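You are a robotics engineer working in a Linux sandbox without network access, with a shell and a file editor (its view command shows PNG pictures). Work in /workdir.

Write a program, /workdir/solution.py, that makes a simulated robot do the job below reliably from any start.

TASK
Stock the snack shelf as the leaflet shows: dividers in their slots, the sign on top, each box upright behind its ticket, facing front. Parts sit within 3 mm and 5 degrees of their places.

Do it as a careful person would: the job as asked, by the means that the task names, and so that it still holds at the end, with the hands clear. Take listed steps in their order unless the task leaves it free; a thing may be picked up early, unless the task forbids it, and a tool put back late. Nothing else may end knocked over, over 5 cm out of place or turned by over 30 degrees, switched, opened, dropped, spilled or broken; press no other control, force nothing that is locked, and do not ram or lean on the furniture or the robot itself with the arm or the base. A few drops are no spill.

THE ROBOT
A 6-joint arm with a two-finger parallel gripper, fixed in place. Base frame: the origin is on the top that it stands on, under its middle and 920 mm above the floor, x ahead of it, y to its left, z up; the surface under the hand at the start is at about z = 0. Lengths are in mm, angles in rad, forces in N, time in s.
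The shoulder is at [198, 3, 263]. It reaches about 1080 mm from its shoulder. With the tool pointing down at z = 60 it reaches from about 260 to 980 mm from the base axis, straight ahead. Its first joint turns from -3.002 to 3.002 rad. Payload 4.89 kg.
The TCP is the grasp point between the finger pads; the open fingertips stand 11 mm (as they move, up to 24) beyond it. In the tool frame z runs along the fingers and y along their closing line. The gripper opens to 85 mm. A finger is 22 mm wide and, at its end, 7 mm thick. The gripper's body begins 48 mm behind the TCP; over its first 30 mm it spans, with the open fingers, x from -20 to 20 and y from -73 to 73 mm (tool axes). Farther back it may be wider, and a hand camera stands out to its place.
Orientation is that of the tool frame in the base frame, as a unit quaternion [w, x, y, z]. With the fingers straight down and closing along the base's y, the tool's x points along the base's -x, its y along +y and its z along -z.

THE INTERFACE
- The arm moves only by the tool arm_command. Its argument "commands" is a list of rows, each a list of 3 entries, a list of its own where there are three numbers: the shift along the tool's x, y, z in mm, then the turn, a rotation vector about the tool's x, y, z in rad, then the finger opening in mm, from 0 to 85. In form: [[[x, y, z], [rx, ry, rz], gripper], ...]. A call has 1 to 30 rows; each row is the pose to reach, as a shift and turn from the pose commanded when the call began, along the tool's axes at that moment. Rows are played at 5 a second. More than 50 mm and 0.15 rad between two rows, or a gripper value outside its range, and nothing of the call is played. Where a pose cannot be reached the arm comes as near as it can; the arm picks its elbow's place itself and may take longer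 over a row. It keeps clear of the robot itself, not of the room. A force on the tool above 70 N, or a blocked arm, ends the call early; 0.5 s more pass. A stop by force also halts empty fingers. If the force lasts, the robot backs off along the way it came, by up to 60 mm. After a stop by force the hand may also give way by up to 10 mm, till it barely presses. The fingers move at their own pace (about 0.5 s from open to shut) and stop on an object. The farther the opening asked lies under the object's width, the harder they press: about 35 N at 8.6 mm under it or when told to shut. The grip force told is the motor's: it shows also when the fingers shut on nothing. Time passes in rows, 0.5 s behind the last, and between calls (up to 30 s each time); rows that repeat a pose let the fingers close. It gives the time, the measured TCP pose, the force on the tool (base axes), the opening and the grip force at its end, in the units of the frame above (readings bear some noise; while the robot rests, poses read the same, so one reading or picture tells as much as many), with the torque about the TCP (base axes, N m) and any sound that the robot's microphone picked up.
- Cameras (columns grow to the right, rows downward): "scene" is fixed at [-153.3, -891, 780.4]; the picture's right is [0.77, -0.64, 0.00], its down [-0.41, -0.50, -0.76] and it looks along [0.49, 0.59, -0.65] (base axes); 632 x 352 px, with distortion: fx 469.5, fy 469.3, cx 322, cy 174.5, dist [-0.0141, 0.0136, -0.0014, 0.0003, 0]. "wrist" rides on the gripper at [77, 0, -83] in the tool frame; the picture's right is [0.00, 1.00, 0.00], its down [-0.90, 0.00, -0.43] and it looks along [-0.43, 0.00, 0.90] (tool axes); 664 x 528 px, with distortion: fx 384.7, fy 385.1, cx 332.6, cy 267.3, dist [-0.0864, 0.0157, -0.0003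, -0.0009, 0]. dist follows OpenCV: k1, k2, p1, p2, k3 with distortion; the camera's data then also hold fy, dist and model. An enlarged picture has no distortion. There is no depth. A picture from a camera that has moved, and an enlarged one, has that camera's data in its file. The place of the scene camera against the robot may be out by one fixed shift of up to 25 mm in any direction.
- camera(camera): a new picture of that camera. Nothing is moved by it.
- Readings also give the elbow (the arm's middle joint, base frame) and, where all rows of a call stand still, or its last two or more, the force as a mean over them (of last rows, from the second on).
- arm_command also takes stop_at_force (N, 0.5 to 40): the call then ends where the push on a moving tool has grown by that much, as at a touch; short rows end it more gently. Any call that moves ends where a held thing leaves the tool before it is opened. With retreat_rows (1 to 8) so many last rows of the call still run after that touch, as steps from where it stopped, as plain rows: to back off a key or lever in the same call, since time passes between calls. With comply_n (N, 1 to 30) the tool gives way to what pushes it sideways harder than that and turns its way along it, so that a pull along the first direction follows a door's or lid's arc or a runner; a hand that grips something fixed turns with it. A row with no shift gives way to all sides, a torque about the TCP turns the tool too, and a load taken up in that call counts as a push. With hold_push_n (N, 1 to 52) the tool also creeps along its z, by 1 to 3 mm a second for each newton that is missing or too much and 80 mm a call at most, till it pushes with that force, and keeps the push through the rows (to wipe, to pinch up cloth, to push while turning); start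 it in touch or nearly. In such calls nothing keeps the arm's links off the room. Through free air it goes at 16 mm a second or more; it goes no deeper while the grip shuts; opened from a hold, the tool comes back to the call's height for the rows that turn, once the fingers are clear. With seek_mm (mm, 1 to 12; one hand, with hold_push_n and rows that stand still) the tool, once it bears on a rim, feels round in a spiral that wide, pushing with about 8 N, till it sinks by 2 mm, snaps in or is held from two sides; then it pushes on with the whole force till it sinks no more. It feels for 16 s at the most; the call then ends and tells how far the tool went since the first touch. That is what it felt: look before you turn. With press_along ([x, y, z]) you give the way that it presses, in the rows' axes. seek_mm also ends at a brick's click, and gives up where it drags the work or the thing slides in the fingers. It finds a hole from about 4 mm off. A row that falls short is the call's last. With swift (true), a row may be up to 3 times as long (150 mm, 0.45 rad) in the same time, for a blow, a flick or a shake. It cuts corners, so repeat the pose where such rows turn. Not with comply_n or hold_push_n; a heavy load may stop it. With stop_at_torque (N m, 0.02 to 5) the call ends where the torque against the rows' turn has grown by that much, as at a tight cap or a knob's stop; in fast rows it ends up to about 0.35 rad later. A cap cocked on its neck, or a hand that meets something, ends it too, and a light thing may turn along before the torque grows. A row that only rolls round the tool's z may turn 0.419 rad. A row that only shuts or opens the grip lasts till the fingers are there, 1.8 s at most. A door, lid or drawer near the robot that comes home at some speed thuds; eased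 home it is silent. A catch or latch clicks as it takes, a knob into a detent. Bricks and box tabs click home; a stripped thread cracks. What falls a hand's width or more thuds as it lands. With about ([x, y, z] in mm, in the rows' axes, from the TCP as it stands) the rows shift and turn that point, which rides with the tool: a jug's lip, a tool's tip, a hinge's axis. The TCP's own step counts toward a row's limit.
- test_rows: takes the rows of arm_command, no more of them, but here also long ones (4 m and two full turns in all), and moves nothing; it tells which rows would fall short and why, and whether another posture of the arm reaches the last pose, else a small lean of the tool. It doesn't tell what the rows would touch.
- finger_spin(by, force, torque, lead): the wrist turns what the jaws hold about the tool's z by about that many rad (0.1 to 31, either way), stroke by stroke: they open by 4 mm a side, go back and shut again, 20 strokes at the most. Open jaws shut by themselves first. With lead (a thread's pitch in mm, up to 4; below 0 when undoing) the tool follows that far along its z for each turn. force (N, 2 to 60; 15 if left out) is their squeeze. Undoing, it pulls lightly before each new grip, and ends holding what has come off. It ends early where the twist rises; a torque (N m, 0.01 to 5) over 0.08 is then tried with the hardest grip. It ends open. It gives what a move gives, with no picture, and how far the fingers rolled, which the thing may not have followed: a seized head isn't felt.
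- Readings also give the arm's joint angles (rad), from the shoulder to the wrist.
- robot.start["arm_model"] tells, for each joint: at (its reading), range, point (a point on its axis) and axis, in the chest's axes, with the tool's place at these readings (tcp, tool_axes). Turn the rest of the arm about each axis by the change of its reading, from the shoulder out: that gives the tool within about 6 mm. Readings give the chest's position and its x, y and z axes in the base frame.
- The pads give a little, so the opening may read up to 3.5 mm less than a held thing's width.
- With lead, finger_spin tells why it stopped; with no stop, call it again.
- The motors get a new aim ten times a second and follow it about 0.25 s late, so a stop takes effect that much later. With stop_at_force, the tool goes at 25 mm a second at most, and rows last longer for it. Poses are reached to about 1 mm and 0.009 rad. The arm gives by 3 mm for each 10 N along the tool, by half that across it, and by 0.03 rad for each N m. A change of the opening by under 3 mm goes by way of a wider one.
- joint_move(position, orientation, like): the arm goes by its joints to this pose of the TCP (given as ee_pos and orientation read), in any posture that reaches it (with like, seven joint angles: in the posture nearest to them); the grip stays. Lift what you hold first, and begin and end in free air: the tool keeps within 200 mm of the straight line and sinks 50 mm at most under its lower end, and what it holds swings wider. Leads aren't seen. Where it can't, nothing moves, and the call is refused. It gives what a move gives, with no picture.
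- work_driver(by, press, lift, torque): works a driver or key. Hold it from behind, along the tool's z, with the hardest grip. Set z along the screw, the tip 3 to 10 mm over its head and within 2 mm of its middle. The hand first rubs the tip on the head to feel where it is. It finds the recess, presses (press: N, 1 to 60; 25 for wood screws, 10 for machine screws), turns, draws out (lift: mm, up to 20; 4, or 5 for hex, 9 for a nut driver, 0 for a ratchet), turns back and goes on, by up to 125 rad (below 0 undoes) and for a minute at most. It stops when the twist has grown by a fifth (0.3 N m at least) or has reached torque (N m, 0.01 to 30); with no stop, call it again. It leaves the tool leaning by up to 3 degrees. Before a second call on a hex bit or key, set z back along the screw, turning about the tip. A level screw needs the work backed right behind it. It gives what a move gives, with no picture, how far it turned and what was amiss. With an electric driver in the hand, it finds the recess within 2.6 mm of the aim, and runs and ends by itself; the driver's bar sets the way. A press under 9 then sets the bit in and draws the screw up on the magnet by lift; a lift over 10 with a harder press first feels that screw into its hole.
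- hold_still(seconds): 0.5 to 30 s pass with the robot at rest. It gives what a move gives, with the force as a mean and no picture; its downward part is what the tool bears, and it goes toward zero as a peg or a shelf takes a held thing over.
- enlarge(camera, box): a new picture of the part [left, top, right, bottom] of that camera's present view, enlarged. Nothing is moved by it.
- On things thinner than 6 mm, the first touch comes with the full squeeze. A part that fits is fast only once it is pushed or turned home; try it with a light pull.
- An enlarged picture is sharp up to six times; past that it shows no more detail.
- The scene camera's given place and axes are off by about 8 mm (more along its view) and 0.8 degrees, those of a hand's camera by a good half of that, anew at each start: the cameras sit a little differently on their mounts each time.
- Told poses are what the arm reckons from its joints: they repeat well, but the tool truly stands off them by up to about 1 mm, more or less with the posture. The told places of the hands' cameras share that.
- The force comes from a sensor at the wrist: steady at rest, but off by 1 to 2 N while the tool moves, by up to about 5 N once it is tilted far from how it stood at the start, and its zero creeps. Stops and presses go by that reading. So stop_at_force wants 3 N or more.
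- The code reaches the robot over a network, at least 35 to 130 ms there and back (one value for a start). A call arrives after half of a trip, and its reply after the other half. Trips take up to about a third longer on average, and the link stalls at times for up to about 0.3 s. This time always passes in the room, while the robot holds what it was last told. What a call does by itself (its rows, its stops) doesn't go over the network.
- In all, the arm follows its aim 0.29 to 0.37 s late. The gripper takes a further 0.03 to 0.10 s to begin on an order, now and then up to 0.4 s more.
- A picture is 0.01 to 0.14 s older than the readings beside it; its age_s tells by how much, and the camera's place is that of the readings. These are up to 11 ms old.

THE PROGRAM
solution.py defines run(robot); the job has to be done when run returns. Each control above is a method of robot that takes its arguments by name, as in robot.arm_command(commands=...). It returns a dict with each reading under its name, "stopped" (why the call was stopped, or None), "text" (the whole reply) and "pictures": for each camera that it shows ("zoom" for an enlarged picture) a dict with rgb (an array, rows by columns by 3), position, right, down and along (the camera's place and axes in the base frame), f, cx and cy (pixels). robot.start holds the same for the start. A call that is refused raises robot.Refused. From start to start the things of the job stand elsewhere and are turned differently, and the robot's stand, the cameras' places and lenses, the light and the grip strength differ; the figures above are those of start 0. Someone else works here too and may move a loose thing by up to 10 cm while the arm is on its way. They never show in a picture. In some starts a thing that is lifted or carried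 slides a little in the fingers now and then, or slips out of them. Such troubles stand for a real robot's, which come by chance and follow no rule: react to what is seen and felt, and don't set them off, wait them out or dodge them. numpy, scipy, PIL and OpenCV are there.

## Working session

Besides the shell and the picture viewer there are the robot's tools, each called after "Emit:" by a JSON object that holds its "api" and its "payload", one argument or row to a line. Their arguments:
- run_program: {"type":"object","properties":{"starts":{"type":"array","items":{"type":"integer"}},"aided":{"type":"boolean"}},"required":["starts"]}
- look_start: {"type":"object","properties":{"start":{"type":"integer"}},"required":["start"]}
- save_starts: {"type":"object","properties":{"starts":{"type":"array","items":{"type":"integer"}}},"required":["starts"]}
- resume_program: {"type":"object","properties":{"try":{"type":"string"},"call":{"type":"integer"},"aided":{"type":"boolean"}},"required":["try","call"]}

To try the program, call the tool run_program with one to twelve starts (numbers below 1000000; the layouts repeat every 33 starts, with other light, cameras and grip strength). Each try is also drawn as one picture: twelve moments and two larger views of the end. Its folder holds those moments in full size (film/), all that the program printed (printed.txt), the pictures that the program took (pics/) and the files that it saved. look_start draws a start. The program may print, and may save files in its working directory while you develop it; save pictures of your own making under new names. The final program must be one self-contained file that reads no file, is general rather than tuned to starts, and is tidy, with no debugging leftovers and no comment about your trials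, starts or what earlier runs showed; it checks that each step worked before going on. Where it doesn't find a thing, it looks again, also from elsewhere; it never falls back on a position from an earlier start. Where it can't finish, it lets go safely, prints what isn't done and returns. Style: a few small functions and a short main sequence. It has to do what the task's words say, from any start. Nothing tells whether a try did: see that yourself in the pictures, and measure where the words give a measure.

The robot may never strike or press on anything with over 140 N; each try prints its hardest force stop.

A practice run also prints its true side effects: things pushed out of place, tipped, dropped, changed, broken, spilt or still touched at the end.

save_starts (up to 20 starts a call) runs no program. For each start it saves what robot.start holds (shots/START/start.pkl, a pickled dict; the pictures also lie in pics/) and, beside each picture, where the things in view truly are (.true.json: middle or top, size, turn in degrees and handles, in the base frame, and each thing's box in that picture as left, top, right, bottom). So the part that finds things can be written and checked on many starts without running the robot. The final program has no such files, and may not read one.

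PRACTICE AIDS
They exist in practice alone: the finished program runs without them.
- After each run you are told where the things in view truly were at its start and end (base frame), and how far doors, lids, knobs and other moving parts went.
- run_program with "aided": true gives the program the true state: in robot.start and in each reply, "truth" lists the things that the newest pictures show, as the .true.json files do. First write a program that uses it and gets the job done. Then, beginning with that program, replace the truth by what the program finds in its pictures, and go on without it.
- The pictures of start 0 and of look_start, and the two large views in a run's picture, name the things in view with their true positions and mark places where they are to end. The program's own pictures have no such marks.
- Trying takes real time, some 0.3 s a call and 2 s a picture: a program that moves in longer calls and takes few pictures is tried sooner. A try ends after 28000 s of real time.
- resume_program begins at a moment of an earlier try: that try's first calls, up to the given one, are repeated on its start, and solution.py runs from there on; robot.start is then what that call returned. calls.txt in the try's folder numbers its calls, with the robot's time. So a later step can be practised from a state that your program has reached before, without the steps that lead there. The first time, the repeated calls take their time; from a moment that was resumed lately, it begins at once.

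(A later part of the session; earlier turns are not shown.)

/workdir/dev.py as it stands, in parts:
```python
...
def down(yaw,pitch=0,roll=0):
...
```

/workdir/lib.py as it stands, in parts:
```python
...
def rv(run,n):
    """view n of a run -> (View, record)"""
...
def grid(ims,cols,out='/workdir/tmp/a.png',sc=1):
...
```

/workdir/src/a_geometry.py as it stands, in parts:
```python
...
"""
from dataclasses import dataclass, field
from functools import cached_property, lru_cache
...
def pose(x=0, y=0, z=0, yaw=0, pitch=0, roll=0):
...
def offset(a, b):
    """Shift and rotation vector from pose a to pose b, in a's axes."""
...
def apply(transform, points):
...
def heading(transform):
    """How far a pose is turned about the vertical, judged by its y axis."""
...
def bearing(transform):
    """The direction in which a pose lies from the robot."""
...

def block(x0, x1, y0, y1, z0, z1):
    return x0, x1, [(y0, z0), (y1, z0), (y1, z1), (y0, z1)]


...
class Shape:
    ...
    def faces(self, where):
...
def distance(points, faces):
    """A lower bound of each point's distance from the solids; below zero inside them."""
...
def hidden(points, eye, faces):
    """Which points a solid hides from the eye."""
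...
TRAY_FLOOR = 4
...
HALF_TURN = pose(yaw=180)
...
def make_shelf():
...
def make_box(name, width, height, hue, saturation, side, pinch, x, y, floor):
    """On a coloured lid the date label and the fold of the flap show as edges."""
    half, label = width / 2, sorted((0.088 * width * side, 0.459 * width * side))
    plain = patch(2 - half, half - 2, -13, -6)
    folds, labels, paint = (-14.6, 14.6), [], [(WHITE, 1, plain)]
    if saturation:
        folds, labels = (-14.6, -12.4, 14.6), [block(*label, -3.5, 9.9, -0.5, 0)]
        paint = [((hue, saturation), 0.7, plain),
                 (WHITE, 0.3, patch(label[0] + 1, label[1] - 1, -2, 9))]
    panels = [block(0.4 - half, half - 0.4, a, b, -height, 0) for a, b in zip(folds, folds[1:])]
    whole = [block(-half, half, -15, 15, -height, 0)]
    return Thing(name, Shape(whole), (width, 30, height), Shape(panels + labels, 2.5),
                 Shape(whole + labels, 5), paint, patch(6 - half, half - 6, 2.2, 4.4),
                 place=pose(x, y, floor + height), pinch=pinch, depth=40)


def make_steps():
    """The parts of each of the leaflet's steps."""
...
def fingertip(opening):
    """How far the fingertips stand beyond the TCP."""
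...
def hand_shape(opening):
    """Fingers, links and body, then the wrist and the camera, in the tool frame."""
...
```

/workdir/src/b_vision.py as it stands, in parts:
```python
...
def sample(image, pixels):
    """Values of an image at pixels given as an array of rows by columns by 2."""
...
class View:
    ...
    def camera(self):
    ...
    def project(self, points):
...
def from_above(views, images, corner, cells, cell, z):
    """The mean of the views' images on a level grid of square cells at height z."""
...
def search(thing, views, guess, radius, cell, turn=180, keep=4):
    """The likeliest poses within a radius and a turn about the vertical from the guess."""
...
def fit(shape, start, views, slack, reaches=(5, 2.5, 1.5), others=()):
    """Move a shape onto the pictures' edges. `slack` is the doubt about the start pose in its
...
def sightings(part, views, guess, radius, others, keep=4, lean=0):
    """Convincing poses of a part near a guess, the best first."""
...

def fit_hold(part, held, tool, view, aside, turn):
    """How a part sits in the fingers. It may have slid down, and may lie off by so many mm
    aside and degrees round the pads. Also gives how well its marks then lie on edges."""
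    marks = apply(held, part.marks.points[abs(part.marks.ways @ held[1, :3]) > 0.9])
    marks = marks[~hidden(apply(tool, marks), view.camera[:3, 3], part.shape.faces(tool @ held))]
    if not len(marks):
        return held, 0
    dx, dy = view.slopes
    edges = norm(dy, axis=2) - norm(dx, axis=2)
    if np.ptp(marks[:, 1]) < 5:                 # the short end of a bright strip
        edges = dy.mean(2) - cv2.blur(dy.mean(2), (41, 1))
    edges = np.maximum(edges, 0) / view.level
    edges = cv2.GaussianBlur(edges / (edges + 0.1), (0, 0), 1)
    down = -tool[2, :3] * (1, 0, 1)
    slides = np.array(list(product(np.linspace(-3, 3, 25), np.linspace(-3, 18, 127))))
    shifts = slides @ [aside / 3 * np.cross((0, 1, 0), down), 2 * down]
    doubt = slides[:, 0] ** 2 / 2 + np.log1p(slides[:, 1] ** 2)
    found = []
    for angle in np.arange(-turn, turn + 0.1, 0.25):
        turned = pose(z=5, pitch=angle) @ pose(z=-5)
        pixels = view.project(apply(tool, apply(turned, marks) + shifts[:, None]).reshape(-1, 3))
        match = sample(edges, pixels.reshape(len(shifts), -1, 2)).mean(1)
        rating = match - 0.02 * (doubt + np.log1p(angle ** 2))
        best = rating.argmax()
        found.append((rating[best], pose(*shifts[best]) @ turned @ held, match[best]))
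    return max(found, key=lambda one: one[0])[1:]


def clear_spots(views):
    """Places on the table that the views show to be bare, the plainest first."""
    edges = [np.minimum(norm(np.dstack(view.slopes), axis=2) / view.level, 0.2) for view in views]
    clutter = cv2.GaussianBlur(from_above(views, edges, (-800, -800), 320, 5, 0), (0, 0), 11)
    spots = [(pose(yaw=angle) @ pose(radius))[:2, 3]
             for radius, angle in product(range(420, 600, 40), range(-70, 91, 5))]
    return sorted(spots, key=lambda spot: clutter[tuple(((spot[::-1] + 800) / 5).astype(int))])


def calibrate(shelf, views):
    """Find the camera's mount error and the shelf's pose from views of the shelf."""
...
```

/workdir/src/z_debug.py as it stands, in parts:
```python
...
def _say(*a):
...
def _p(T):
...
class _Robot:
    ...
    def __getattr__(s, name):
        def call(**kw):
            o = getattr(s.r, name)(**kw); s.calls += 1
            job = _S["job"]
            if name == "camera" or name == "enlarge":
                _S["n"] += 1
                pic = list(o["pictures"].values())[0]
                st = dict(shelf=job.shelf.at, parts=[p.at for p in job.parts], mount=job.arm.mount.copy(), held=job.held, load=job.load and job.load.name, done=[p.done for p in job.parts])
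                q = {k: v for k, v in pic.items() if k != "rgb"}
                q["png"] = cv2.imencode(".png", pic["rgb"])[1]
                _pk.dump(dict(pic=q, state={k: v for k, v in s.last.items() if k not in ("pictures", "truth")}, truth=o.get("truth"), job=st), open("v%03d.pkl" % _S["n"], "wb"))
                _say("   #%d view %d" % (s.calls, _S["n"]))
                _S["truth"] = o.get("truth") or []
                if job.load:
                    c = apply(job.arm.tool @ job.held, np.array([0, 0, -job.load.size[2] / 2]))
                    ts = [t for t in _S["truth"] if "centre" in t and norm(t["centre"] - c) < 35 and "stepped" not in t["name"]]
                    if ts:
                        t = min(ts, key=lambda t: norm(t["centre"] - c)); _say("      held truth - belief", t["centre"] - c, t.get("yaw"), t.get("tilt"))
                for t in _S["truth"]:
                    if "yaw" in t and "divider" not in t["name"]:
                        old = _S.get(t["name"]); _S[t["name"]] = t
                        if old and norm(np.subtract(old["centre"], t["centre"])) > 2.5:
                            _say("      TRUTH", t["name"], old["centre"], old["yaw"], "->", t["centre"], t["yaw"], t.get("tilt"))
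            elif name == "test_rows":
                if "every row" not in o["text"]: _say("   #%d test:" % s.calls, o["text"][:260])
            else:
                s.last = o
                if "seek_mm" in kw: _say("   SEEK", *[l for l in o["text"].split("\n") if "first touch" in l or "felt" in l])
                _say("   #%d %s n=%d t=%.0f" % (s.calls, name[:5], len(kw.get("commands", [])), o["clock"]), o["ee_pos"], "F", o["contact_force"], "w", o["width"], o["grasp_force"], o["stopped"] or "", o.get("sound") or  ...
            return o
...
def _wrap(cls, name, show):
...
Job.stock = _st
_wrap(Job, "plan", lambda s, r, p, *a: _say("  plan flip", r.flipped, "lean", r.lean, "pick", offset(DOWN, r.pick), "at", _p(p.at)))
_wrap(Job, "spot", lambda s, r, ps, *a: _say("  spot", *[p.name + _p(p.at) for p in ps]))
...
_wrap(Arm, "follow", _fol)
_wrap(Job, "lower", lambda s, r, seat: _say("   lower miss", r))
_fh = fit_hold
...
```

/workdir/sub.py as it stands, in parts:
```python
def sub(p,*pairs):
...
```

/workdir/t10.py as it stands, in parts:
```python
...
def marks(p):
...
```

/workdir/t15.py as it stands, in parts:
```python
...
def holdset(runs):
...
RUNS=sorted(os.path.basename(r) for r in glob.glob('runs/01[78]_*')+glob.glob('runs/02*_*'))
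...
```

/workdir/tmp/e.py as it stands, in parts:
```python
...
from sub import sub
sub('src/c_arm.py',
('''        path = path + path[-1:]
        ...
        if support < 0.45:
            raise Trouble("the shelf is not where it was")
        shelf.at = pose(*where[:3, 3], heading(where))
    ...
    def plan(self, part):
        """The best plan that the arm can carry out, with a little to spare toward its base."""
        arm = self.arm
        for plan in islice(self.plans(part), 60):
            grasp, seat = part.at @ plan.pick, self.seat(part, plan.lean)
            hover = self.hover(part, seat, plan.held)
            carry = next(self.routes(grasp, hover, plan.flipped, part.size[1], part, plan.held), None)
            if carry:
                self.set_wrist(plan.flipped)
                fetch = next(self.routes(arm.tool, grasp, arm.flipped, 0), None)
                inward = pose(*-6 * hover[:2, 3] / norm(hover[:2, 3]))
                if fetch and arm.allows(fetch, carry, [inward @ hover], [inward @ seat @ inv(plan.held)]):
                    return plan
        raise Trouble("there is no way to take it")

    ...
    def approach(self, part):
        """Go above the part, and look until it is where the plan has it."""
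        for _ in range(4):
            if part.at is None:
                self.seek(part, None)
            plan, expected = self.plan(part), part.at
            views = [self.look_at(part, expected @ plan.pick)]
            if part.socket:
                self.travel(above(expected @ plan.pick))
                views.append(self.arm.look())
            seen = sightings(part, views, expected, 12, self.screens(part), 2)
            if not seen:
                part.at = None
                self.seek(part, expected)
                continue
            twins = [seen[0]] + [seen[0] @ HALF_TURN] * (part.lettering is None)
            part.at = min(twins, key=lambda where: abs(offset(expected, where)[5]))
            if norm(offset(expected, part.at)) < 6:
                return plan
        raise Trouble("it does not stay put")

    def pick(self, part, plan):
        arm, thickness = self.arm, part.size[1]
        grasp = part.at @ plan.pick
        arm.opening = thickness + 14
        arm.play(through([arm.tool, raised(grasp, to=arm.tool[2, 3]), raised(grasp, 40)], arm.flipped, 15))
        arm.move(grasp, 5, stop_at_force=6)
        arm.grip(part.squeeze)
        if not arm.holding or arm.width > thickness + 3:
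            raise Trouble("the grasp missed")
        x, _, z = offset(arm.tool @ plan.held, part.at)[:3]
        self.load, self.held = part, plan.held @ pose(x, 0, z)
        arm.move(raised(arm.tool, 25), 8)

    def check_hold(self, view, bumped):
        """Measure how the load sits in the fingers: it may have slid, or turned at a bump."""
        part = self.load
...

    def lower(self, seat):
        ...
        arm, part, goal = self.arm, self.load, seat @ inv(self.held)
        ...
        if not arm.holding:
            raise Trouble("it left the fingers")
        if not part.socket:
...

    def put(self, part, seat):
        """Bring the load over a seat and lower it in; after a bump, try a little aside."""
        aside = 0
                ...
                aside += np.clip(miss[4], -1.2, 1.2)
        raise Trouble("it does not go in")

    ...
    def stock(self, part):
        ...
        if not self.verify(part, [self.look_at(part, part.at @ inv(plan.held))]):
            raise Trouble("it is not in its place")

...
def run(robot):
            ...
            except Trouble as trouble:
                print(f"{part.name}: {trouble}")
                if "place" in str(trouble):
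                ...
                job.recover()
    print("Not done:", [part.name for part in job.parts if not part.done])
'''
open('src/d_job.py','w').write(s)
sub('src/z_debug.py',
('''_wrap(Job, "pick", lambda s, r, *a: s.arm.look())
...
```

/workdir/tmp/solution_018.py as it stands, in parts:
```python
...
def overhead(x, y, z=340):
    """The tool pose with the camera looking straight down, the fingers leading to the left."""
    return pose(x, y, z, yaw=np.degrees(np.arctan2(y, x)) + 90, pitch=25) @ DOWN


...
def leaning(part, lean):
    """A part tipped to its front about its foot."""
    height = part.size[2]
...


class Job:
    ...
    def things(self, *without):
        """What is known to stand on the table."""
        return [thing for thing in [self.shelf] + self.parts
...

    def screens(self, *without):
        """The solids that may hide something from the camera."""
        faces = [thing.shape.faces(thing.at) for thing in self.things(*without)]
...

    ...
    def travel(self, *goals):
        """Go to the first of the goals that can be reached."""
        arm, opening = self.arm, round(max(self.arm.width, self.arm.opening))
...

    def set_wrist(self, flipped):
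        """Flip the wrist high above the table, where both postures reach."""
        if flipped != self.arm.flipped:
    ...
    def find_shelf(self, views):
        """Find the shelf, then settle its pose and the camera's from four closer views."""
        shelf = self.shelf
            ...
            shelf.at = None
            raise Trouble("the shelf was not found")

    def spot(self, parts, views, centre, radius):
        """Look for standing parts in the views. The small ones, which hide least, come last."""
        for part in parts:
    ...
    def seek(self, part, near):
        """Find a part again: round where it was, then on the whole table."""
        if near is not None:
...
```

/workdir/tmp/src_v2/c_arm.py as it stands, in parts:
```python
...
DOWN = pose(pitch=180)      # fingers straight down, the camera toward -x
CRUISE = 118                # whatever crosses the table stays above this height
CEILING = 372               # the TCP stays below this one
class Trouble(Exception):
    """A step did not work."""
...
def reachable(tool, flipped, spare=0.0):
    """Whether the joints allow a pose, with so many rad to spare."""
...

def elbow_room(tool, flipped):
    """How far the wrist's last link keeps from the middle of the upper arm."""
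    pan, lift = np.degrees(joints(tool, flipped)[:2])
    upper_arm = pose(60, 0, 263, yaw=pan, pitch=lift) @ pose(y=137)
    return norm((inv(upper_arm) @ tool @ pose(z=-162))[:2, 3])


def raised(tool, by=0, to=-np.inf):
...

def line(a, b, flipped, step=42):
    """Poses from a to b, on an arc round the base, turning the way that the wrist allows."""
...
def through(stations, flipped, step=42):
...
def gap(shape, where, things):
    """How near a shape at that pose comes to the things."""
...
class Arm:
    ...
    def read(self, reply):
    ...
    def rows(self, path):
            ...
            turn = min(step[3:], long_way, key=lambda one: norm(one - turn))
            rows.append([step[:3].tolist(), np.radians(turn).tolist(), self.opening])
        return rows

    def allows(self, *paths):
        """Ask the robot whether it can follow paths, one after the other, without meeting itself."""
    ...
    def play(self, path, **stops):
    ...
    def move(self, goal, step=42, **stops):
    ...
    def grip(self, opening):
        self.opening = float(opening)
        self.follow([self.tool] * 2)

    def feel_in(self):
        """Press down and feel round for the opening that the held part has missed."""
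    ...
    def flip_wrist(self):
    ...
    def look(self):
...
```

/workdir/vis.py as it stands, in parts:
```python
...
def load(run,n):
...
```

View /workdir/tmp/a.png

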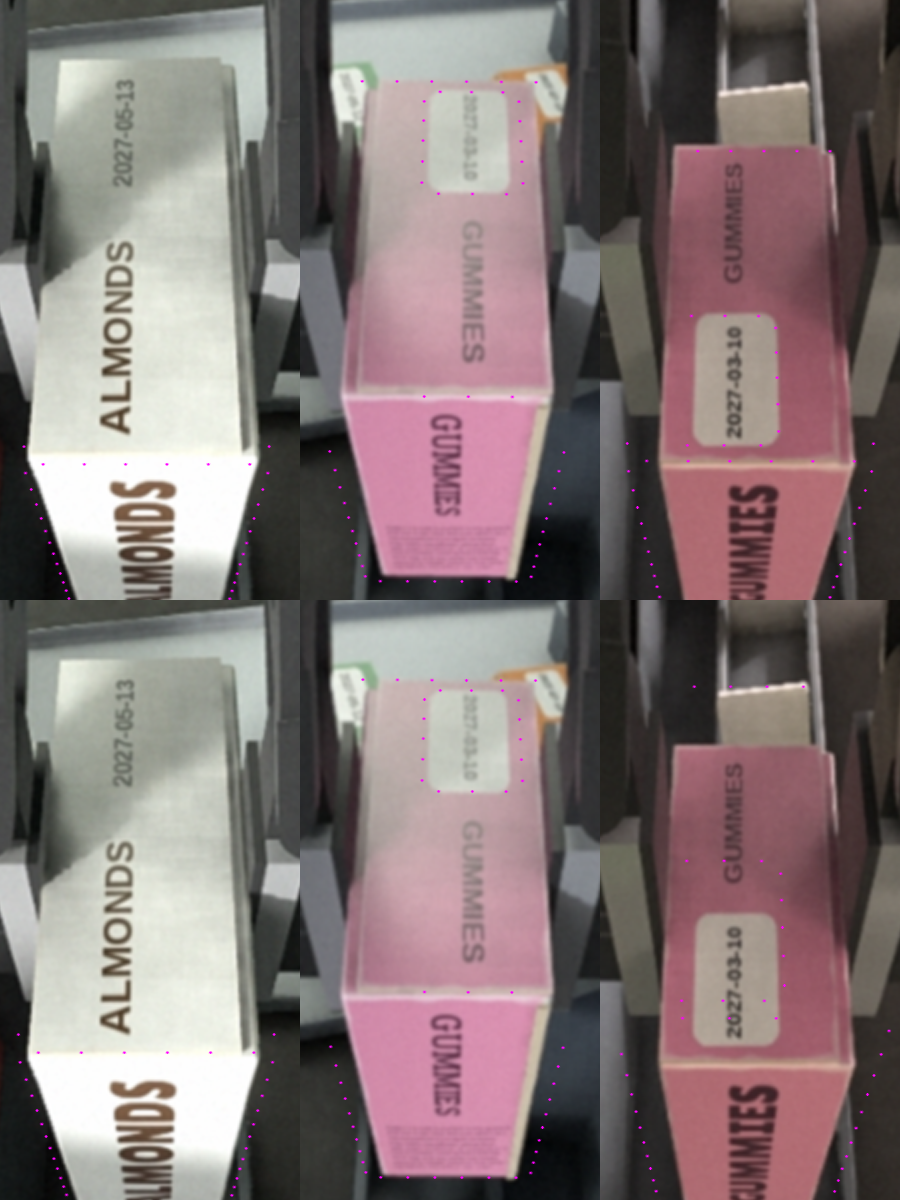

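```bash
cd /workdir && cat > t24.py <<'E'
from t15 import *
H=holdset(['018_start7','018_start0'])
for h in H:
    if (h['run'],h['name']) in (('018_start7','gummies'),('018_start0','almonds')):
        p,view,tool=h['p'],h['v'],h['tool'];held=h['held']@pose(h['e'][0],0,h['e'][2])
        M=p.marks.points[abs(p.marks.ways @ held[1, :3]) > 0.9];marks = apply(held, M)
        k=~hidden(apply(tool, marks), view.camera[:3, 3], p.shape.faces(tool @ held));marks,M=marks[k],M[k]
        dx, dy = view.slopes
        edges = np.maximum(norm(dy, axis=2) - norm(dx, axis=2),0)/view.level
        edges = cv2.GaussianBlur(edges / (edges + 0.1), (0, 0), 1)
        px=view.project(apply(tool,marks))
        for key in np.unique(M[:,[0,2]],axis=0):
            m=(M[:,[0,2]]==key).all(1);print(key,m.sum(),px[m].mean(0),[round(float(sample(edges,(px[m]+(0,d))[None]).mean()),2) for d in range(-6,7)])
E
python3 t24.py
```

```text
[-27. -60.] 6 [350.57 232.13] [0.02, 0.03, 0.03, 0.02, 0.02, 0.02, 0.02, 0.04, 0.12, 0.28, 0.46, 0.56, 0.51]
[-27.   0.] 6 [347.25 311.45] [0.17, 0.28, 0.33, 0.3, 0.29, 0.32, 0.33, 0.3, 0.26, 0.19, 0.12, 0.08, 0.1]
[-24.79   0.  ] 3 [360.48 319.36] [0.4, 0.31, 0.21, 0.18, 0.25, 0.35, 0.36, 0.27, 0.16, 0.08, 0.03, 0.02, 0.01]
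[-4.75  0.  ] 3 [360.01 384.  ] [0.02, 0.02, 0.02, 0.03, 0.06, 0.15, 0.28, 0.35, 0.33, 0.22, 0.11, 0.04, 0.01]
[27.  0.] 6 [348.83 466.48] [0.08, 0.06, 0.05, 0.07, 0.11, 0.17, 0.22, 0.26, 0.29, 0.29, 0.23, 0.16, 0.09]
[-36. -68.] 6 [354.68 215.36] [0.06, 0.08, 0.09, 0.12, 0.22, 0.44, 0.69, 0.78, 0.67, 0.46, 0.3, 0.25, 0.22]
[-36.   0.] 6 [356.35 291.38] [0.03, 0.01, 0.0, 0.0, 0.01, 0.01, 0.01, 0.02, 0.06, 0.12, 0.19, 0.22, 0.21]
[36.  0.] 6 [355.28 491.26] [0.04, 0.02, 0.01, 0.02, 0.05, 0.09, 0.13, 0.19, 0.27, 0.29, 0.22, 0.14, 0.12]
```

```bash
cd /workdir && cat > t24.py <<'E'
from t15 import *
import inspect
H=[h for h in holdset(RUNS) if not h['p'].socket and h['e'] is not None]
src=open('src/b_vision.py').read();src=src[src.index('def fit_hold'):src.index('def clear_spots')]
for k,bl,w in ((.1,1,.02),(.04,1,.02),(.04,1.5,.02),(.02,1.5,.02),(.04,1.5,.012)):
    exec(src.replace('edges + 0.1), (0, 0), 1)','edges + %g), (0, 0), %g)'%(k,bl)).replace('0.02 *','%g *'%w).replace('0.25)','0.5)'))
    E=[]
    for h in H:
        p=h['p'];T,m=fit_hold(p,h['held'],h['tool'],h['v'],2.4,10);c=apply(inv(h['held'])@T,np.array([0,0,-p.size[2]/2]))+(0,0,p.size[2]/2)
        E.append(((c[0]-h['e'][0])*h['sg'],c[2]-h['e'][2],offset(h['held'],T)[4],m))
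    E=np.array(E);print(k,bl,w,E.mean(0),E.std(0),[(h['run'][4:],h['name'],e.round(1).tolist()) for h,e in zip(H,E) if abs(e[0])>2.2 or abs(e[1])>3 or abs(e[2])>2],flush=True)
E
time python3 t24.py
```

```text
0.1 1 0.02 [-0.42  0.53  0.05  0.51] [0.6  0.58 0.41 0.09] []
0.04 1 0.02 [-0.45  0.46  0.05  0.66] [0.6  0.59 0.42 0.09] []
0.04 1.5 0.02 [-0.46  0.47  0.    0.6 ] [0.61 0.59 0.37 0.08] []
0.02 1.5 0.02 [-0.46  0.44 -0.02  0.69] [0.61 0.59 0.38 0.09] []
0.04 1.5 0.012 [-0.54  0.39  0.1   0.61] [0.57 0.62 0.39 0.08] []
real	1m3.740s
user	1m39.663s
sys	0m1.918s
```

```bash
cd /workdir && python3 - <<'E'
from sub import sub
sub('src/a_geometry.py',
('half, label = width / 2, sorted','half, label = width / 2 - 0.4, sorted'),
('panels = [block(0.4 - half, half - 0.4, a, b','panels = [block(-half, half, a, b'))
sub('src/b_vision.py',
('''def fit_hold(part, held, tool, view, aside, turn):
    """How a part sits in the fingers. It may have slid down, and may lie off by so many mm
    aside and degrees round the pads. Also gives how well its marks then lie on edges."""
''','''def fit_hold(part, held, tool, view, aside):
    """How a part sits in the fingers. It may lie so many mm aside, and may have slid down; a box
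    may also have turned round the pads. Also gives how well its marks then lie on edges."""
'''),
('edges / (edges + 0.1), (0, 0), 1)','edges / (edges + 0.05), (0, 0), 1)'),
('for angle in np.arange(-turn, turn + 0.1, 0.25):','for angle in [0] if part.socket else np.linspace(-10, 10, 41):'))
sub('src/c_arm.py',
('''def elbow_room(tool, flipped):
    """How far the wrist's last link keeps from the middle of the upper arm."""
''','''def arm_room(tool, flipped):
    """How far the hand keeps from the middle of the upper arm."""
'''),
('''    return norm((inv(upper_arm) @ tool @ pose(z=-162))[:2, 3])
''','''    points = apply(inv(upper_arm) @ tool, hand_shape(85).points)
    return norm(np.minimum(points, (np.inf, np.inf, 0)), axis=1).min()
'''),
('''def line(a, b''','''def highest(tool, z, flipped):
    """The tool raised as near to the height z as the joints allow."""
    lifted = (raised(tool, to=height) for height in np.arange(z, tool[2, 3], -10))
    return next((up for up in lifted if reachable(up, flipped, 0.01)), tool)


def line(a, b'''))
E
cat > t25.py <<'E'
from lib import *
import sys
ims=[]
for run in ('018_start0','018_start1','018_start10','018_start25'):
    m=rv(run,20)[1]['job']['mount'];V=[rv(run,n)[0] for n in range(1,10)]
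    for v in V: v.mount=m
    im=from_above(V,[v.rgb for v in V],(-100,-800),400,4,0)[:,:240].clip(0,255).astype(np.uint8).copy()
    for i,s in enumerate(clear_spots(V)[:25]): cv2.circle(im,(int((s[0]+100)/4),int((s[1]+800)/4)),3 if i<5 else 1,(255,0,0),-1)
    ims.append(im)
grid(ims,4,sc=2)
E
python3 t25.py
```

```text
(no output)
```

View /workdir/tmp/a.png

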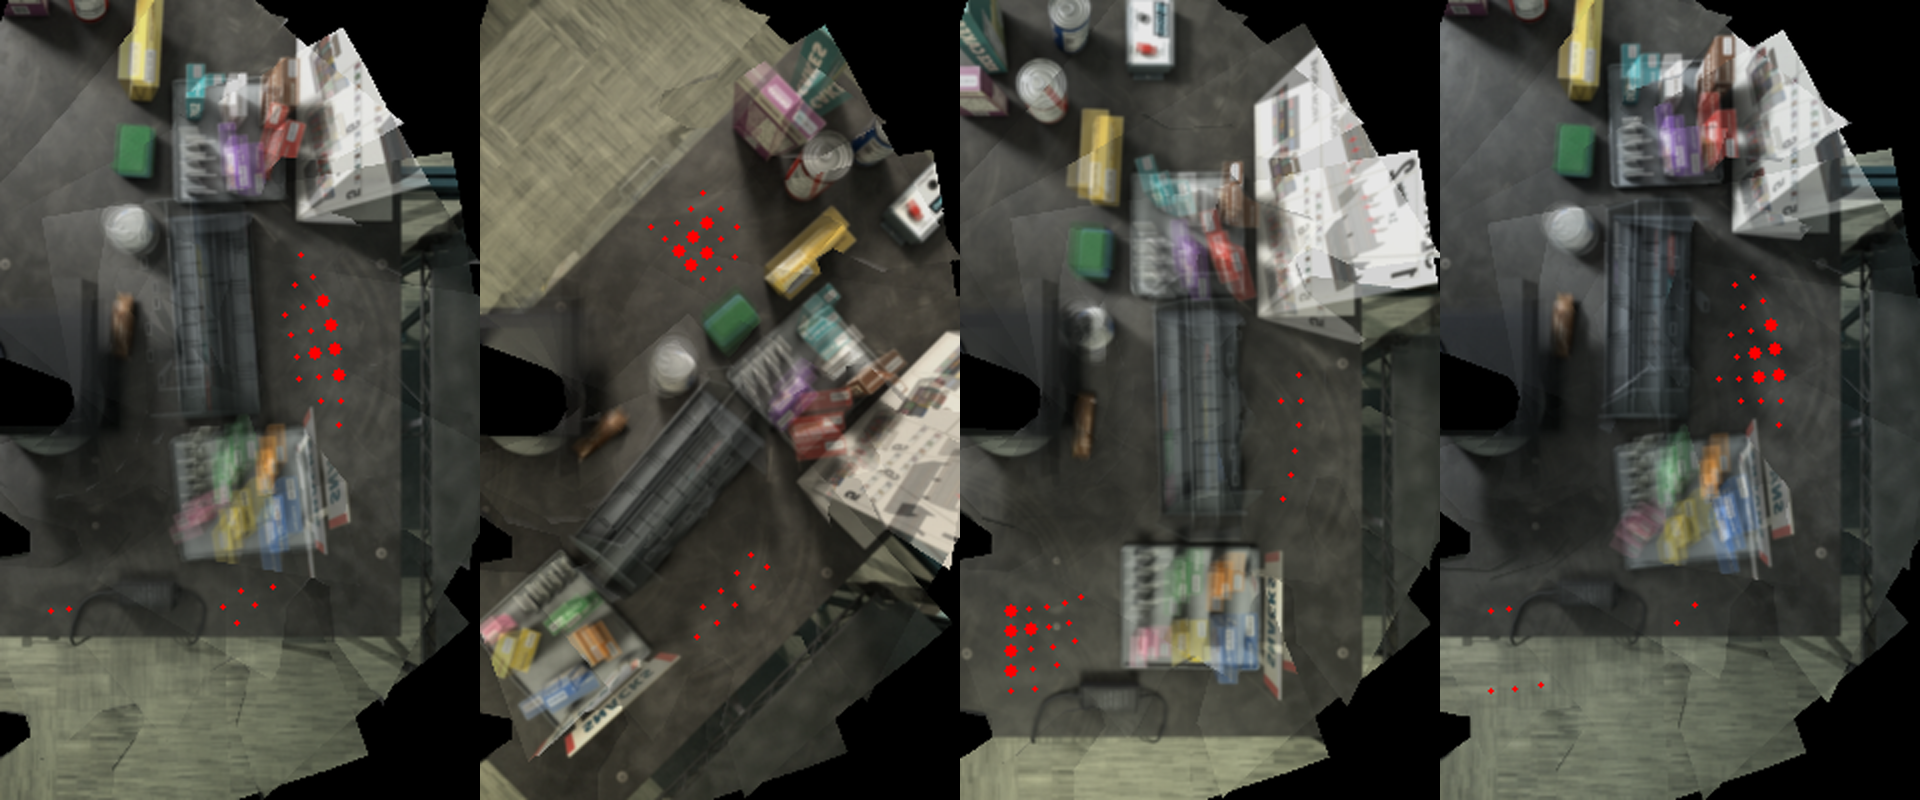

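```bash
cd /workdir && python3 - <<'E'
from sub import sub
sub('src/b_vision.py',
('''def clear_spots(views):
    """Places on the table that the views show to be bare, the plainest first."""
''','''def bare_spots(shelf, views):
    """Places on the table behind the shelf, those that the views show to be plainest first."""
'''),
('''    spots = [(pose(yaw=angle) @ pose(radius))[:2, 3]
             for radius, angle in product(range(420, 600, 40), range(-70, 91, 5))]
    return sorted(spots, key=lambda spot: clutter[tuple(((spot[::-1] + 800) / 5).astype(int))])
''','''    spots = apply(facing(shelf.at), np.mgrid[160:201:40, -120:121:40, :1].reshape(3, -1).T)[:, :2]
    return sorted(spots, key=lambda spot: clutter[tuple(((spot[::-1] + 800) / 5).astype(int))])
'''))
sub('src/a_geometry.py',
('''def block(''','''def facing(transform):
    """The pose turned by a quarter, so that its x axis points away from the robot."""
    return transform @ pose(yaw=90 if transform[:2, 1] @ transform[:2, 3] > 0 else -90)


def block('''))
E
cat > src/d_job.py <<'E'


# ---------------------------------------------------------------- planning

@dataclass
class Plan:
    """How a part is taken and where it is set down."""
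    cost: float
    flipped: bool
    span: int               # the part's size between the pads
    grasp: np.ndarray       # the tool's pose in the part's frame
    twin: np.ndarray        # the half turn, if any, by which the part is taken the other way round
    seat: np.ndarray        # the part's pose as it is set down

    def pick(self, part):
        return part.at @ self.twin @ self.grasp


def overhead(x, y, z=340):
    """The tool pose with the camera looking straight down, the fingers leading to the left."""
    return pose(x, y, z, yaw=np.degrees(np.arctan2(y, x)) + 90, pitch=25) @ DOWN


@lru_cache
def grasps(part):
    """Ways to hold a part from above, as (cost, span, tool pose in the part's frame)."""
    width, thickness, _ = part.size
    grips = [(0, thickness, 0), (0, thickness, 180)] + [(7, width, 90), (7, width, 270)] * (width < 40)
    shifts, found = (0,) if part.socket else (0, -12, 12), []
    for (cost, span, yaw), tilt, shift, less in product(grips, range(-40, 41, 10), shifts, range(0, 25, 5)):
        sin, cos = np.sin(np.radians(abs(tilt))), np.cos(np.radians(tilt))
        depth = part.depth - less - 11 * sin
        touch = min(38, depth / cos) / 2        # from the fingertips to the middle of the contact
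        tool = (pose(yaw=yaw) @ pose(shift, 0, touch * cos - depth, pitch=tilt) @ DOWN
                @ pose(z=touch - fingertip(span)))
        if depth > 11 and distance(part.shape.points, hand_shape(span + 16).faces(tool)).min() > 6:
            found.append((cost + abs(tilt) / 10 + abs(shift) / 4 + less / 3, span, tool))
    return found


def leaning(part, lean):
    """A part tipped to its front about its foot."""
    height = part.size[2]
    rise = part.size[1] / 2 * np.sin(np.radians(abs(lean)))
    return pose(z=rise - height, roll=lean) @ pose(z=height)


def plans(part, seats, things):
    """Ways to bring a part to one of the (cost, seat) pairs that the joints and the things
    around allow, roughly the best first."""
    room = lru_cache(None)(lambda span, tool: gap(hand_shape(span), np.frombuffer(tool).reshape(4, 4), things))
    twins, waiting = [np.eye(4)] + [HALF_TURN] * part.reversible, []
    options = [Plan(cost + extra + 2 * flipped, flipped, span, grasp, twin, seat)
               for (cost, span, grasp), (extra, seat), twin, flipped
               in product(grasps(part), seats, twins, (False, True))]
    for number, plan in enumerate(sorted(options, key=lambda one: one.cost)):
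        while waiting and waiting[0][0] <= plan.cost:
            yield heappop(waiting)[2]
        ends = plan.pick(part), plan.seat @ plan.grasp
        if all(reachable(tool, plan.flipped, 0.03) for tool in (*ends, raised(ends[0], 60))):
            to_arm = min(arm_room(tool, plan.flipped) for tool in ends)
            to_things = np.array([room(plan.span, tool.tobytes()) for tool in ends])
            if to_arm > 55 and to_things.min() > 4:
                plan.cost += max(0, 85 - to_arm) / 6 + (np.maximum(12 - to_things, 0) ** 2).sum() / 9
                heappush(waiting, (plan.cost, number, plan))
    yield from (plan for _, _, plan in sorted(waiting))


def hover(part, seat, things):
    """The lowest pose above a seat that keeps the part well clear of all."""
    return next(up for up in (raised(seat, lift) for lift in range(25, 400, 5))
                if gap(part.shape, up, things) > 32)


def routes(start, goal, flipped, moving, things):
    """Clear ways from start to goal, the lowest first: up, across and down. `moving` holds the
    hand and its load as (shape, pose in the tool frame)."""
    hang = max(tool[2, 3] - apply(tool @ on, shape.points)[:, 2].min()
               for tool in (start, goal) for shape, on in moving)
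    detours = [None, (pose(yaw=(bearing(start) + bearing(goal)) / 2) @ pose(480))[:2, 3]]
    detours += [thing.at[:2, 3] + facing(thing.at)[:2, :2] @ (-65, side)
                for thing in things if thing.name == "shelf" for side in (-270, 270)]
    for sag in (22, 0)[len(moving) == 1:]:      # room for the load to slide down
        for z, detour in product(np.arange(CRUISE + hang + sag, CEILING, 20), detours):
            across = [start, goal]
            if detour is not None:
                across.insert(1, pose(*detour - goal[:2, 3]) @ goal)
            across = [highest(tool, z, flipped) for tool in across]
            path = through([start, *across, goal], flipped) or [goal]
            if (min(tool[2, 3] for tool in across) > CRUISE + hang - 15
                    and all(reachable(tool, flipped) for tool in path)
                    and all(gap(shape, raised(tool @ on, -drop), things) > 9
                            for tool in through(across, flipped, 15)
                            for (shape, on), drop in zip(moving, (0, sag)))):
                yield path


# ---------------------------------------------------------------- the job

class Job:
    def __init__(self, robot):
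        self.arm, self.shelf, self.steps = Arm(robot), make_shelf(), make_steps()
        self.parts = sum(self.steps, [])
        self.spots = []                     # bare places on the table
        self.load, self.held = None, None   # the part in the fingers and its pose in the tool frame

    def things(self, *without):
        """What is known to stand on the table."""
        return [thing for thing in [self.shelf] + self.parts
                if thing.at is not None and thing is not self.load and thing not in without]

    def screens(self, *without):
        """The solids that may hide something from the camera."""
        faces = [thing.shape.faces(thing.at) for thing in self.things(*without)]
        if self.load and self.load not in without:
            faces.append(self.load.shape.faces(self.arm.tool @ self.held))
        return faces

    # ------------------------------------------------------------ getting about

    def travel(self, *goals):
        """Go to the first of the goals that can be reached."""
        arm = self.arm
        moving = [(hand_shape(round(max(arm.width, arm.opening))), np.eye(4))]
        if self.load:
            moving.append((self.load.shape, self.held))
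        for goal in goals:
            ways = routes(arm.tool, goal, arm.flipped, moving, self.things())
            for path in filter(arm.allows, islice(ways, 8)):
                return arm.play(path)
        raise Trouble("there is no way there")

    def set_wrist(self, flipped):
        """Flip the wrist high above the table, where both postures reach."""
        if flipped != self.arm.flipped:
            self.travel(*(pose(yaw=around) @ pose(450, 0, 340, pitch=-20) @ pose(yaw=yaw) @ DOWN
                          for around in (35, 0, 60) for yaw in (-90, 90)))
            self.arm.flip_wrist()

    # ------------------------------------------------------------ finding things

    def look_from(self, tools):
        self.set_wrist(False)
        self.arm.opening, views = 85, []
        for tool in tools:
            self.travel(tool)
            views.append(self.arm.look())
        return views

    def look_round(self, radius=470):
        bearings = np.radians(np.linspace(-70, 90, 9))
        return self.look_from([overhead(radius * np.cos(b), radius * np.sin(b)) for b in bearings])

    def look_at(self, part, grasp, aside=False):
        """Look at a part from above a grasp, or from a little to the side of that."""
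        z = max(grasp[2, 3] + max(75, 0.6 * part.size[0]), CRUISE + 28)
        shift = aside * (part.size[2] + 90) / 3
        tools = [highest(grasp @ pose(y=y), z, self.arm.flipped) for y in {shift, -shift}]
        self.arm.opening = 60
        self.travel(*sorted(tools, key=lambda tool: abs(norm(tool[:2, 3]) - 420)))
        return self.arm.look()

    def find_shelf(self, views):
        """Find the shelf, then settle its pose and the camera's from four closer views."""
        shelf = self.shelf
        shelf.at = search(shelf, views, pose(350), 500, 5)[0]
        close = self.look_from([facing(shelf.at) @ pose(*stand) @ DOWN for stand in
                                [(30, -40, 250, 90, 0), (70, -100, 250, 0, 20),
                                 (70, 100, 250, 0, 20), (30, 40, 250, -90, 0)]])
        calibrate(shelf, close)
        if fit(shelf.shape, shelf.at, close, np.zeros(6), [1.5], self.screens(shelf))[1] < 0.5:
            shelf.at = None
            raise Trouble("the shelf was not found")

    def spot(self, parts, views, centre, radius):
        """Look for standing parts in the views. The small ones, which hide least, come last."""
        for part in parts:
            part.at = None
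        for size, alike in groupby(sorted(parts, key=lambda p: p.size[::-1], reverse=True),
                                   key=lambda p: p.size):
            alike = list(alike)
            guess = pose(*centre, TRAY_FLOOR + size[2], yaw=-90)
            for where in sightings(alike[0], views, guess, radius, self.screens(), 4 * len(alike)):
                if alike and gap(alike[0].shape, where, self.things()) > -1:
                    alike.pop(0).at = where

    def survey(self):
        views = self.look_round()
        self.find_shelf(views)
        self.spot(self.parts, views, (300, 0), 750)
        self.spots = bare_spots(self.shelf, views)[:4]

    def seek(self, part, near):
        """Find a part again: round where it was, then on the whole table."""
        if near is not None:
            x, y = near[:2, 3]
            views = self.look_from([overhead(x, y) @ pose(-shift) for shift in (-40, 40)])
            self.spot([part], views, (x, y), 180)
        for radius in (470, 560):
            if part.at is None:
                self.spot([part], self.look_round(radius), (300, 0), 750)
        if part.at is None:
            raise Trouble("it was not found")

    def track_shelf(self, view):
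        """Bring the poses of the shelf and of what it bears up to date; gives how they moved."""
        shelf, others = self.shelf, self.screens(self.shelf)
        where, support = fit(shelf.shape, shelf.at, [view], (2, 2, 0.3, 0, 0, 0.2), (3, 1.5), others)
        if support < 0.5:
            where, support = max((fit(shelf.shape, start, [view], (3, 3, 0.3, 0, 0, 1), others=others)
                                  for start in search(shelf, [view], shelf.at, 120, 2, turn=30)),
                                 key=lambda one: one[1])
        if support < 0.45:
            raise Trouble("the shelf is not where it was")
        moved = pose(*where[:3, 3], heading(where)) @ inv(shelf.at)
        for thing in [shelf] + [part for part in self.parts if part.done]:
            thing.at = moved @ thing.at
        return moved

    # ------------------------------------------------------------ choosing a plan

    def shelf_seats(self, part):
        """The part's place; a box may go in leaning a little, to keep the hand clear."""
        return [(lean ** 2 / 16, self.shelf.at @ part.place @ leaning(part, lean))
                for lean in ((0,) if part.socket else (0, 3, 5, 7, 9))]

    def workable(self, part, plan):
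        """Whether the arm can carry out a plan, with a little to spare toward its base."""
        arm, things, held = self.arm, self.things(part), inv(plan.grasp)
        pick, put, over = plan.pick(part), plan.seat @ plan.grasp, hover(part, plan.seat, things) @ plan.grasp
        moving = [(hand_shape(plan.span), np.eye(4)), (part.shape, held)]
        carry = next(routes(pick, over, plan.flipped, moving, things), None)
        if not carry:
            return False
        self.set_wrist(plan.flipped)
        fetch = next(routes(arm.tool, pick, arm.flipped, [(hand_shape(60), np.eye(4))], things), None)
        inward = pose(*-6 * put[:2, 3] / norm(put[:2, 3]))
        return fetch and arm.allows(fetch, carry, [inward @ over], [inward @ put])

    def choose(self, part, seats):
        """The best workable plan. Among like ones, those that need no flip of the wrist go first."""
        tried = {False: [], True: []}
        for _, band in groupby(plans(part, seats, self.things(part)), lambda one: one.cost // 4):
            for plan in sorted(band, key=lambda one: one.flipped != self.arm.flipped):
                wrists = np.array([(tool @ pose(60, 0, -160))[:3, 3]
                                   for tool in (plan.pick(part), plan.seat @ plan.grasp)])
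                if all(norm(wrists - others, axis=1).max() > 9 for others in tried[plan.flipped]):
                    if self.workable(part, plan):
                        return plan
                    tried[plan.flipped].append(wrists)
        raise Trouble("there is no way to take it")

    # ------------------------------------------------------------ handling

    def approach(self, part, seats):
        """Go above the part, and look until it is where the plan has it."""
        for _ in range(4):
            if part.at is None:
                self.seek(part, None)
            plan, expected = self.choose(part, seats), part.at
            views = [self.look_at(part, plan.pick(part), aside)
                     for aside in ((True, False) if part.socket else (False,))]
            seen = sightings(part, views, expected, 12, self.screens(part), 2)
            if not seen:
                part.at = None
                self.seek(part, expected)
                continue
            part.at = fit(part.outline, seen[0], views[-1:], (2, 0.5, 0.1, 0, 0, 0.5), (2, 1.5),
                          self.screens(part))[0]
            if norm(offset(expected, part.at)) < 6:
                return plan
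        raise Trouble("it does not stay put")

    def opening(self, part, span, tool, most):
        """How wide the fingers may open round a part without touching its neighbours."""
        return span + np.clip(gap(hand_shape(span), tool, self.things(part)), 5, most)

    def pick(self, part, plan):
        arm, grasp = self.arm, plan.pick(part)
        arm.opening = self.opening(part, plan.span, grasp, 14)
        arm.move(raised(grasp, to=arm.tool[2, 3]), 15)
        arm.move(grasp, 5, stop_at_force=6)
        arm.grip(max(plan.span - part.pinch, 0))
        if not arm.holding or abs(arm.width - plan.span) > 4:
            raise Trouble("the grasp missed")
        x, _, z = offset(grasp, arm.tool)[:3]
        self.load, self.held, self.span = part, pose(-x, 0, -z) @ inv(plan.grasp), plan.span
        arm.move(raised(arm.tool, 25), 8)
        self.check_hold(arm.look(), 3.6)

    def check_hold(self, view, aside=0.9):
        """Measure how the load sits in the fingers: it may have slid, or turned at a bump."""
        if not self.arm.holding:
            raise Trouble("it left the fingers")
        if self.load.marks:
            self.held = fit_hold(self.load, self.held, self.arm.tool, view, aside)[0]

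    def lower(self, seat):
        """Lower the load until it bears; tells whether it is then down in the seat."""
        arm, part, goal = self.arm, self.load, seat @ inv(self.held)
        above = lambda: arm.tool[2, 3] - goal[2, 3]
        stages = [(part.socket + 20, 5), (-10, 2.5)] if part.socket else [(50, 5), (0, 4)]
        for lift, step in stages:
            path = through([arm.tool, raised(goal, above()), raised(goal, lift)], arm.flipped, step)
            if arm.follow(path, stop_at_force=6 if part.socket else 4):
                break
        if not part.socket:
            self.check_hold(arm.look(), 2.4)
            miss = offset(seat, arm.tool @ self.held)
            return miss[2] < 5 and abs(miss[4]) < 4
        for _ in range(3):
            if not arm.holding or above() < -9:
                return False
            if above() < 4 or arm.held_fast(seat[:3, 1]):
                return True
            arm.feel_in()
        return False

    def put(self, seat, on_shelf):
        """Bring the load over a seat and lower it in; after a bump, try a little aside."""
        part = self.load
        for attempt in range(4):
            self.travel(hover(part, seat, self.things()) @ inv(self.held))
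            view = self.arm.look()
            self.check_hold(view)
            if on_shelf:
                seat = self.track_shelf(view) @ seat
            if self.lower(seat @ pose((0, 0, 1.2, -1.2)[attempt])):
                return self.release(seat)
        raise Trouble("it does not go in")

    def release(self, seat):
        arm, part = self.arm, self.load
        part.at, self.load = pose(*seat[:3, 3], heading(seat)), None
        arm.grip(self.opening(part, self.span, arm.tool, 10))
        arm.move(raised(arm.tool, 55), 12)

    def verify(self, part, grasp):
        """Look whether the part stands in its place."""
        place, views = self.shelf.at @ part.place, []
        for aside in (False, True):
            views.append(self.look_at(part, grasp, aside))
            seen = sightings(part, views, place, 4, self.screens(part), 1, lean=2 * bool(part.socket))
            miss = min((norm(offset(place, where)) for where in seen), default=99)
            if miss < (7 if part.socket else 3.5):
                part.at, part.done = place, True
                return
        part.at = seen[0] if seen else None
        raise Trouble("it is not in its place")

    def stock(self, part):
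        plan = self.approach(part, self.shelf_seats(part))
        self.pick(part, plan)
        self.put(plan.seat, on_shelf=True)
        self.verify(part, part.at @ plan.grasp)

    def recover(self):
        """Set down what is still held, and get the hand clear."""
        arm, part = self.arm, self.load
        if part and arm.holding:
            turn = heading(arm.tool @ self.held)
            seats = [part.at] if part.socket else [pose(*spot, part.size[2], turn) for spot in self.spots]
            for seat in seats:
                with suppress(Trouble):
                    return self.put(seat, on_shelf=False)
        if part:
            part.at, self.load = None, None
        if arm.opening < arm.width - 1 or part:
            arm.grip(min(arm.width + 10, 85))
        arm.follow(line(arm.tool, highest(arm.tool, arm.tool[2, 3] + 60, arm.flipped), arm.flipped, 12))


def run(robot):
    job = Job(robot)
    job.survey()
    for step in job.steps:
        for part in 3 * step:
            try:
                if not part.done:
                    job.stock(part)
            except Trouble as trouble:
                print(f"{part.name}: {trouble}")
                job.recover()
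    print("Not done:", [part.name for part in job.parts if not part.done])
E
python3 - <<'E'
import os;os.chdir('/workdir')
from sub import sub
sub('src/a_geometry.py',('from dataclasses','from contextlib import suppress\nfrom dataclasses'))
sub('src/c_arm.py',('''    def feel_in(self):''','''    def held_fast(self, way):
        """Whether the load resists a small move sideways, as it does in a socket."""
        start = raised(self.tool, 1.5)
        self.move(start)
        stopped = self.follow(line(start, pose(*5 * way) @ start, self.flipped, 0.7), stop_at_force=4)
        self.move(start)
        return bool(stopped) and self.holding

    def feel_in(self):'''),
('self.opening])\n        return rows','float(self.opening)])\n        return rows'),
('self.opening = float(opening)','self.opening = opening'))
sub('src/z_debug.py',
('''_wrap(Job, "plan", lambda s, r, p, *a: _say("  plan flip", r.flipped, "lean", r.lean, "pick", offset(DOWN, r.pick), "at", _p(p.at)))''',
 '''_wrap(Job, "choose", lambda s, r, p, *a: _say("  plan flip", r.flipped, "cost %.1f" % r.cost, "span", r.span, "lean %.0f" % np.degrees(np.arccos(min(1, r.seat[2, 2]))), "tilt %.0f" % np.degrees(np.arccos(-r.grasp[2, 2])), "tip", apply(r.grasp, np.array([0, 0, fingertip(r.span)])), "at", _p(p.at)))'''),
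('''_wrap(Job, "lower", lambda s, r, seat: _say("   lower miss", r))''','''_wrap(Job, "lower", lambda s, r, seat: _say("   lower miss", offset(seat, s.arm.tool @ s.held), r))
_wrap(Arm, "held_fast", lambda s, r, way: _say("   TUG", r))'''),
('''if "every row" not in o["text"]: _say("   #%d test:" % s.calls, o["text"][:260])''','''if "every row" not in o["text"]: _say("   #%d test:" % s.calls, o["text"][:100])'''))
E
cat > sim.py <<'E'
"""offline kinematic rehearsal of the planner on the saved worlds"""
from lib import *
import pickle,sys
def rehearse(s):
    S,P=pickle.load(open(f'tmp/world{s}.pkl','rb'))
    class R: pass
    r=R();r.start=survey(s)[0]['state'];job=Job(r);job.shelf.at=S;arm=job.arm
    for p,a in zip(job.parts,P): p.at=a
    arm.allows=lambda *path:all(arm_room(t,arm.flipped)>70 for p in path for t in p)
    def follow(path,**k): arm.tool=path[-1];arm.width=max(arm.opening,job.span if job.load else 0)
    arm.follow=follow
    def flip(): arm.flipped=not arm.flipped
    arm.flip_wrist=flip;arm.look=lambda:None
    arm.tool=overhead(470,0);out=[]
    for p in job.parts:
        t0=time.time()
        if p.at is None: p.at=S@p.place;out.append(p.name[:3]+':unseen');continue
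        try:
            st='plan';plan=job.choose(p,job.shelf_seats(p));st='look'
            for a in (True,False)[not p.socket:]: job.look_at(p,plan.pick(p),a)
            arm.tool=raised(plan.pick(p),25);job.load,job.held=p,inv(plan.grasp);job.span=arm.opening=arm.width=plan.span
            st='carry';job.travel(hover(p,plan.seat,job.things())@plan.grasp);arm.tool=plan.seat@plan.grasp
            job.release(plan.seat);st='verify';job.look_at(p,p.at@plan.grasp)
            tip=apply(plan.grasp,np.array([0,0,fingertip(plan.span)]));tl=np.degrees(np.arccos(-plan.grasp[2,2]));lean=round(np.degrees(np.arccos(min(1,plan.seat[2,2]))))
            out.append('%s:%sd%.0f%s%s'%(p.name[:3],'F'*plan.flipped+'W'*(plan.span!=p.size[1]),-tip[2],'t%.0f'%tl if abs(tl)>1 else '','l%d'%lean if lean else '')+('(%.0fs)'%(time.time()-t0) if time.time()-t0>4 else ''))
        except Trouble as e:
            out.append('**%s:%s r=%.0f %.0fs**'%(p.name[:3],st,norm(p.at[:2,3]),time.time()-t0));job.load=None;arm.tool=raised(arm.tool,to=200)
        p.at=S@p.place
    print(s,'(%.0f,%.0f)'%tuple(S[:2,3]),*out,flush=True)
for s in eval(sys.argv[1]): rehearse(s)
E
(OMP_NUM_THREADS=1 timeout 500 python3 sim.py "[5,0,1]" & OMP_NUM_THREADS=1 timeout 500 python3 sim.py "[25,11,28]"; wait)
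```

```text
5 (369,-13) bac:d32 bac:d32 bac:d32 bac:d32 fro:d20t10 fro:d15t10 fro:d20t10 fro:d32 sig:d46 pre:d30 waf:d30l9 coc:d35l9 oat:d25l9 che:d40 gum:Fd40l7 min:Fd40l7 tof:Fd40l7 fig:Fd40l7 alm:Fd40l7
25 (321,-168) bac:d27 bac:d18t20 bac:d18t20 bac:d32 fro:Fd32 fro:Fd32 fro:Fd32 fro:Fd18t20 sig:d46 pre:d40 waf:d30l9 coc:d35l9 oat:d25l9 che:d40 gum:Fd23t10l5 min:Fd40l7 tof:Fd40l7 fig:d40l7 alm:d40l7
0 (328,-171) bac:Wd17 bac:d32 bac:d32 bac:d12 fro:d18t20 fro:d15t10 fro:d18t20 fro:d17 sig:d46 pre:d40 waf:d30l9 coc:d35l9 oat:d25l9 che:d40 gum:d40l7 min:d40l7 tof:d40l7 fig:d40l7 alm:d40l7
11 (339,25) bac:d12 bac:d32 bac:d32 bac:d27 fro:d20t10 fro:d13t20 fro:d13t20 fro:d20t10 sig:d46 pre:d40 waf:d30l9 coc:d35l9 oat:d25l9 che:d40 gum:Fd40l7 min:Fd40l7 tof:Fd40l7 fig:Fd40l7 alm:Fd40l7
28 (340,26) bac:d12 bac:d32 bac:d32 bac:d32 fro:d20t10 fro:d15t10 fro:d13t20 fro:d20t10 sig:d46 pre:d40 waf:d30l9 coc:d35l9 oat:d25l9 che:d40 gum:Fd40l7 min:Fd35l7 tof:Fd40l7 fig:Fd40l7 alm:Fd40l7
1 (278,184) bac:d32 bac:d12 bac:d18t20 bac:d32 fro:d20t10 fro:d15t10 fro:d13t20 fro:d20t10 sig:d46 pre:d40 waf:d30l9 coc:d35l9 oat:d25l9 che:d40 gum:Fd40l7 min:Fd30l7 tof:Fd40l7 fig:Fd40l7 alm:Fd40l7
```

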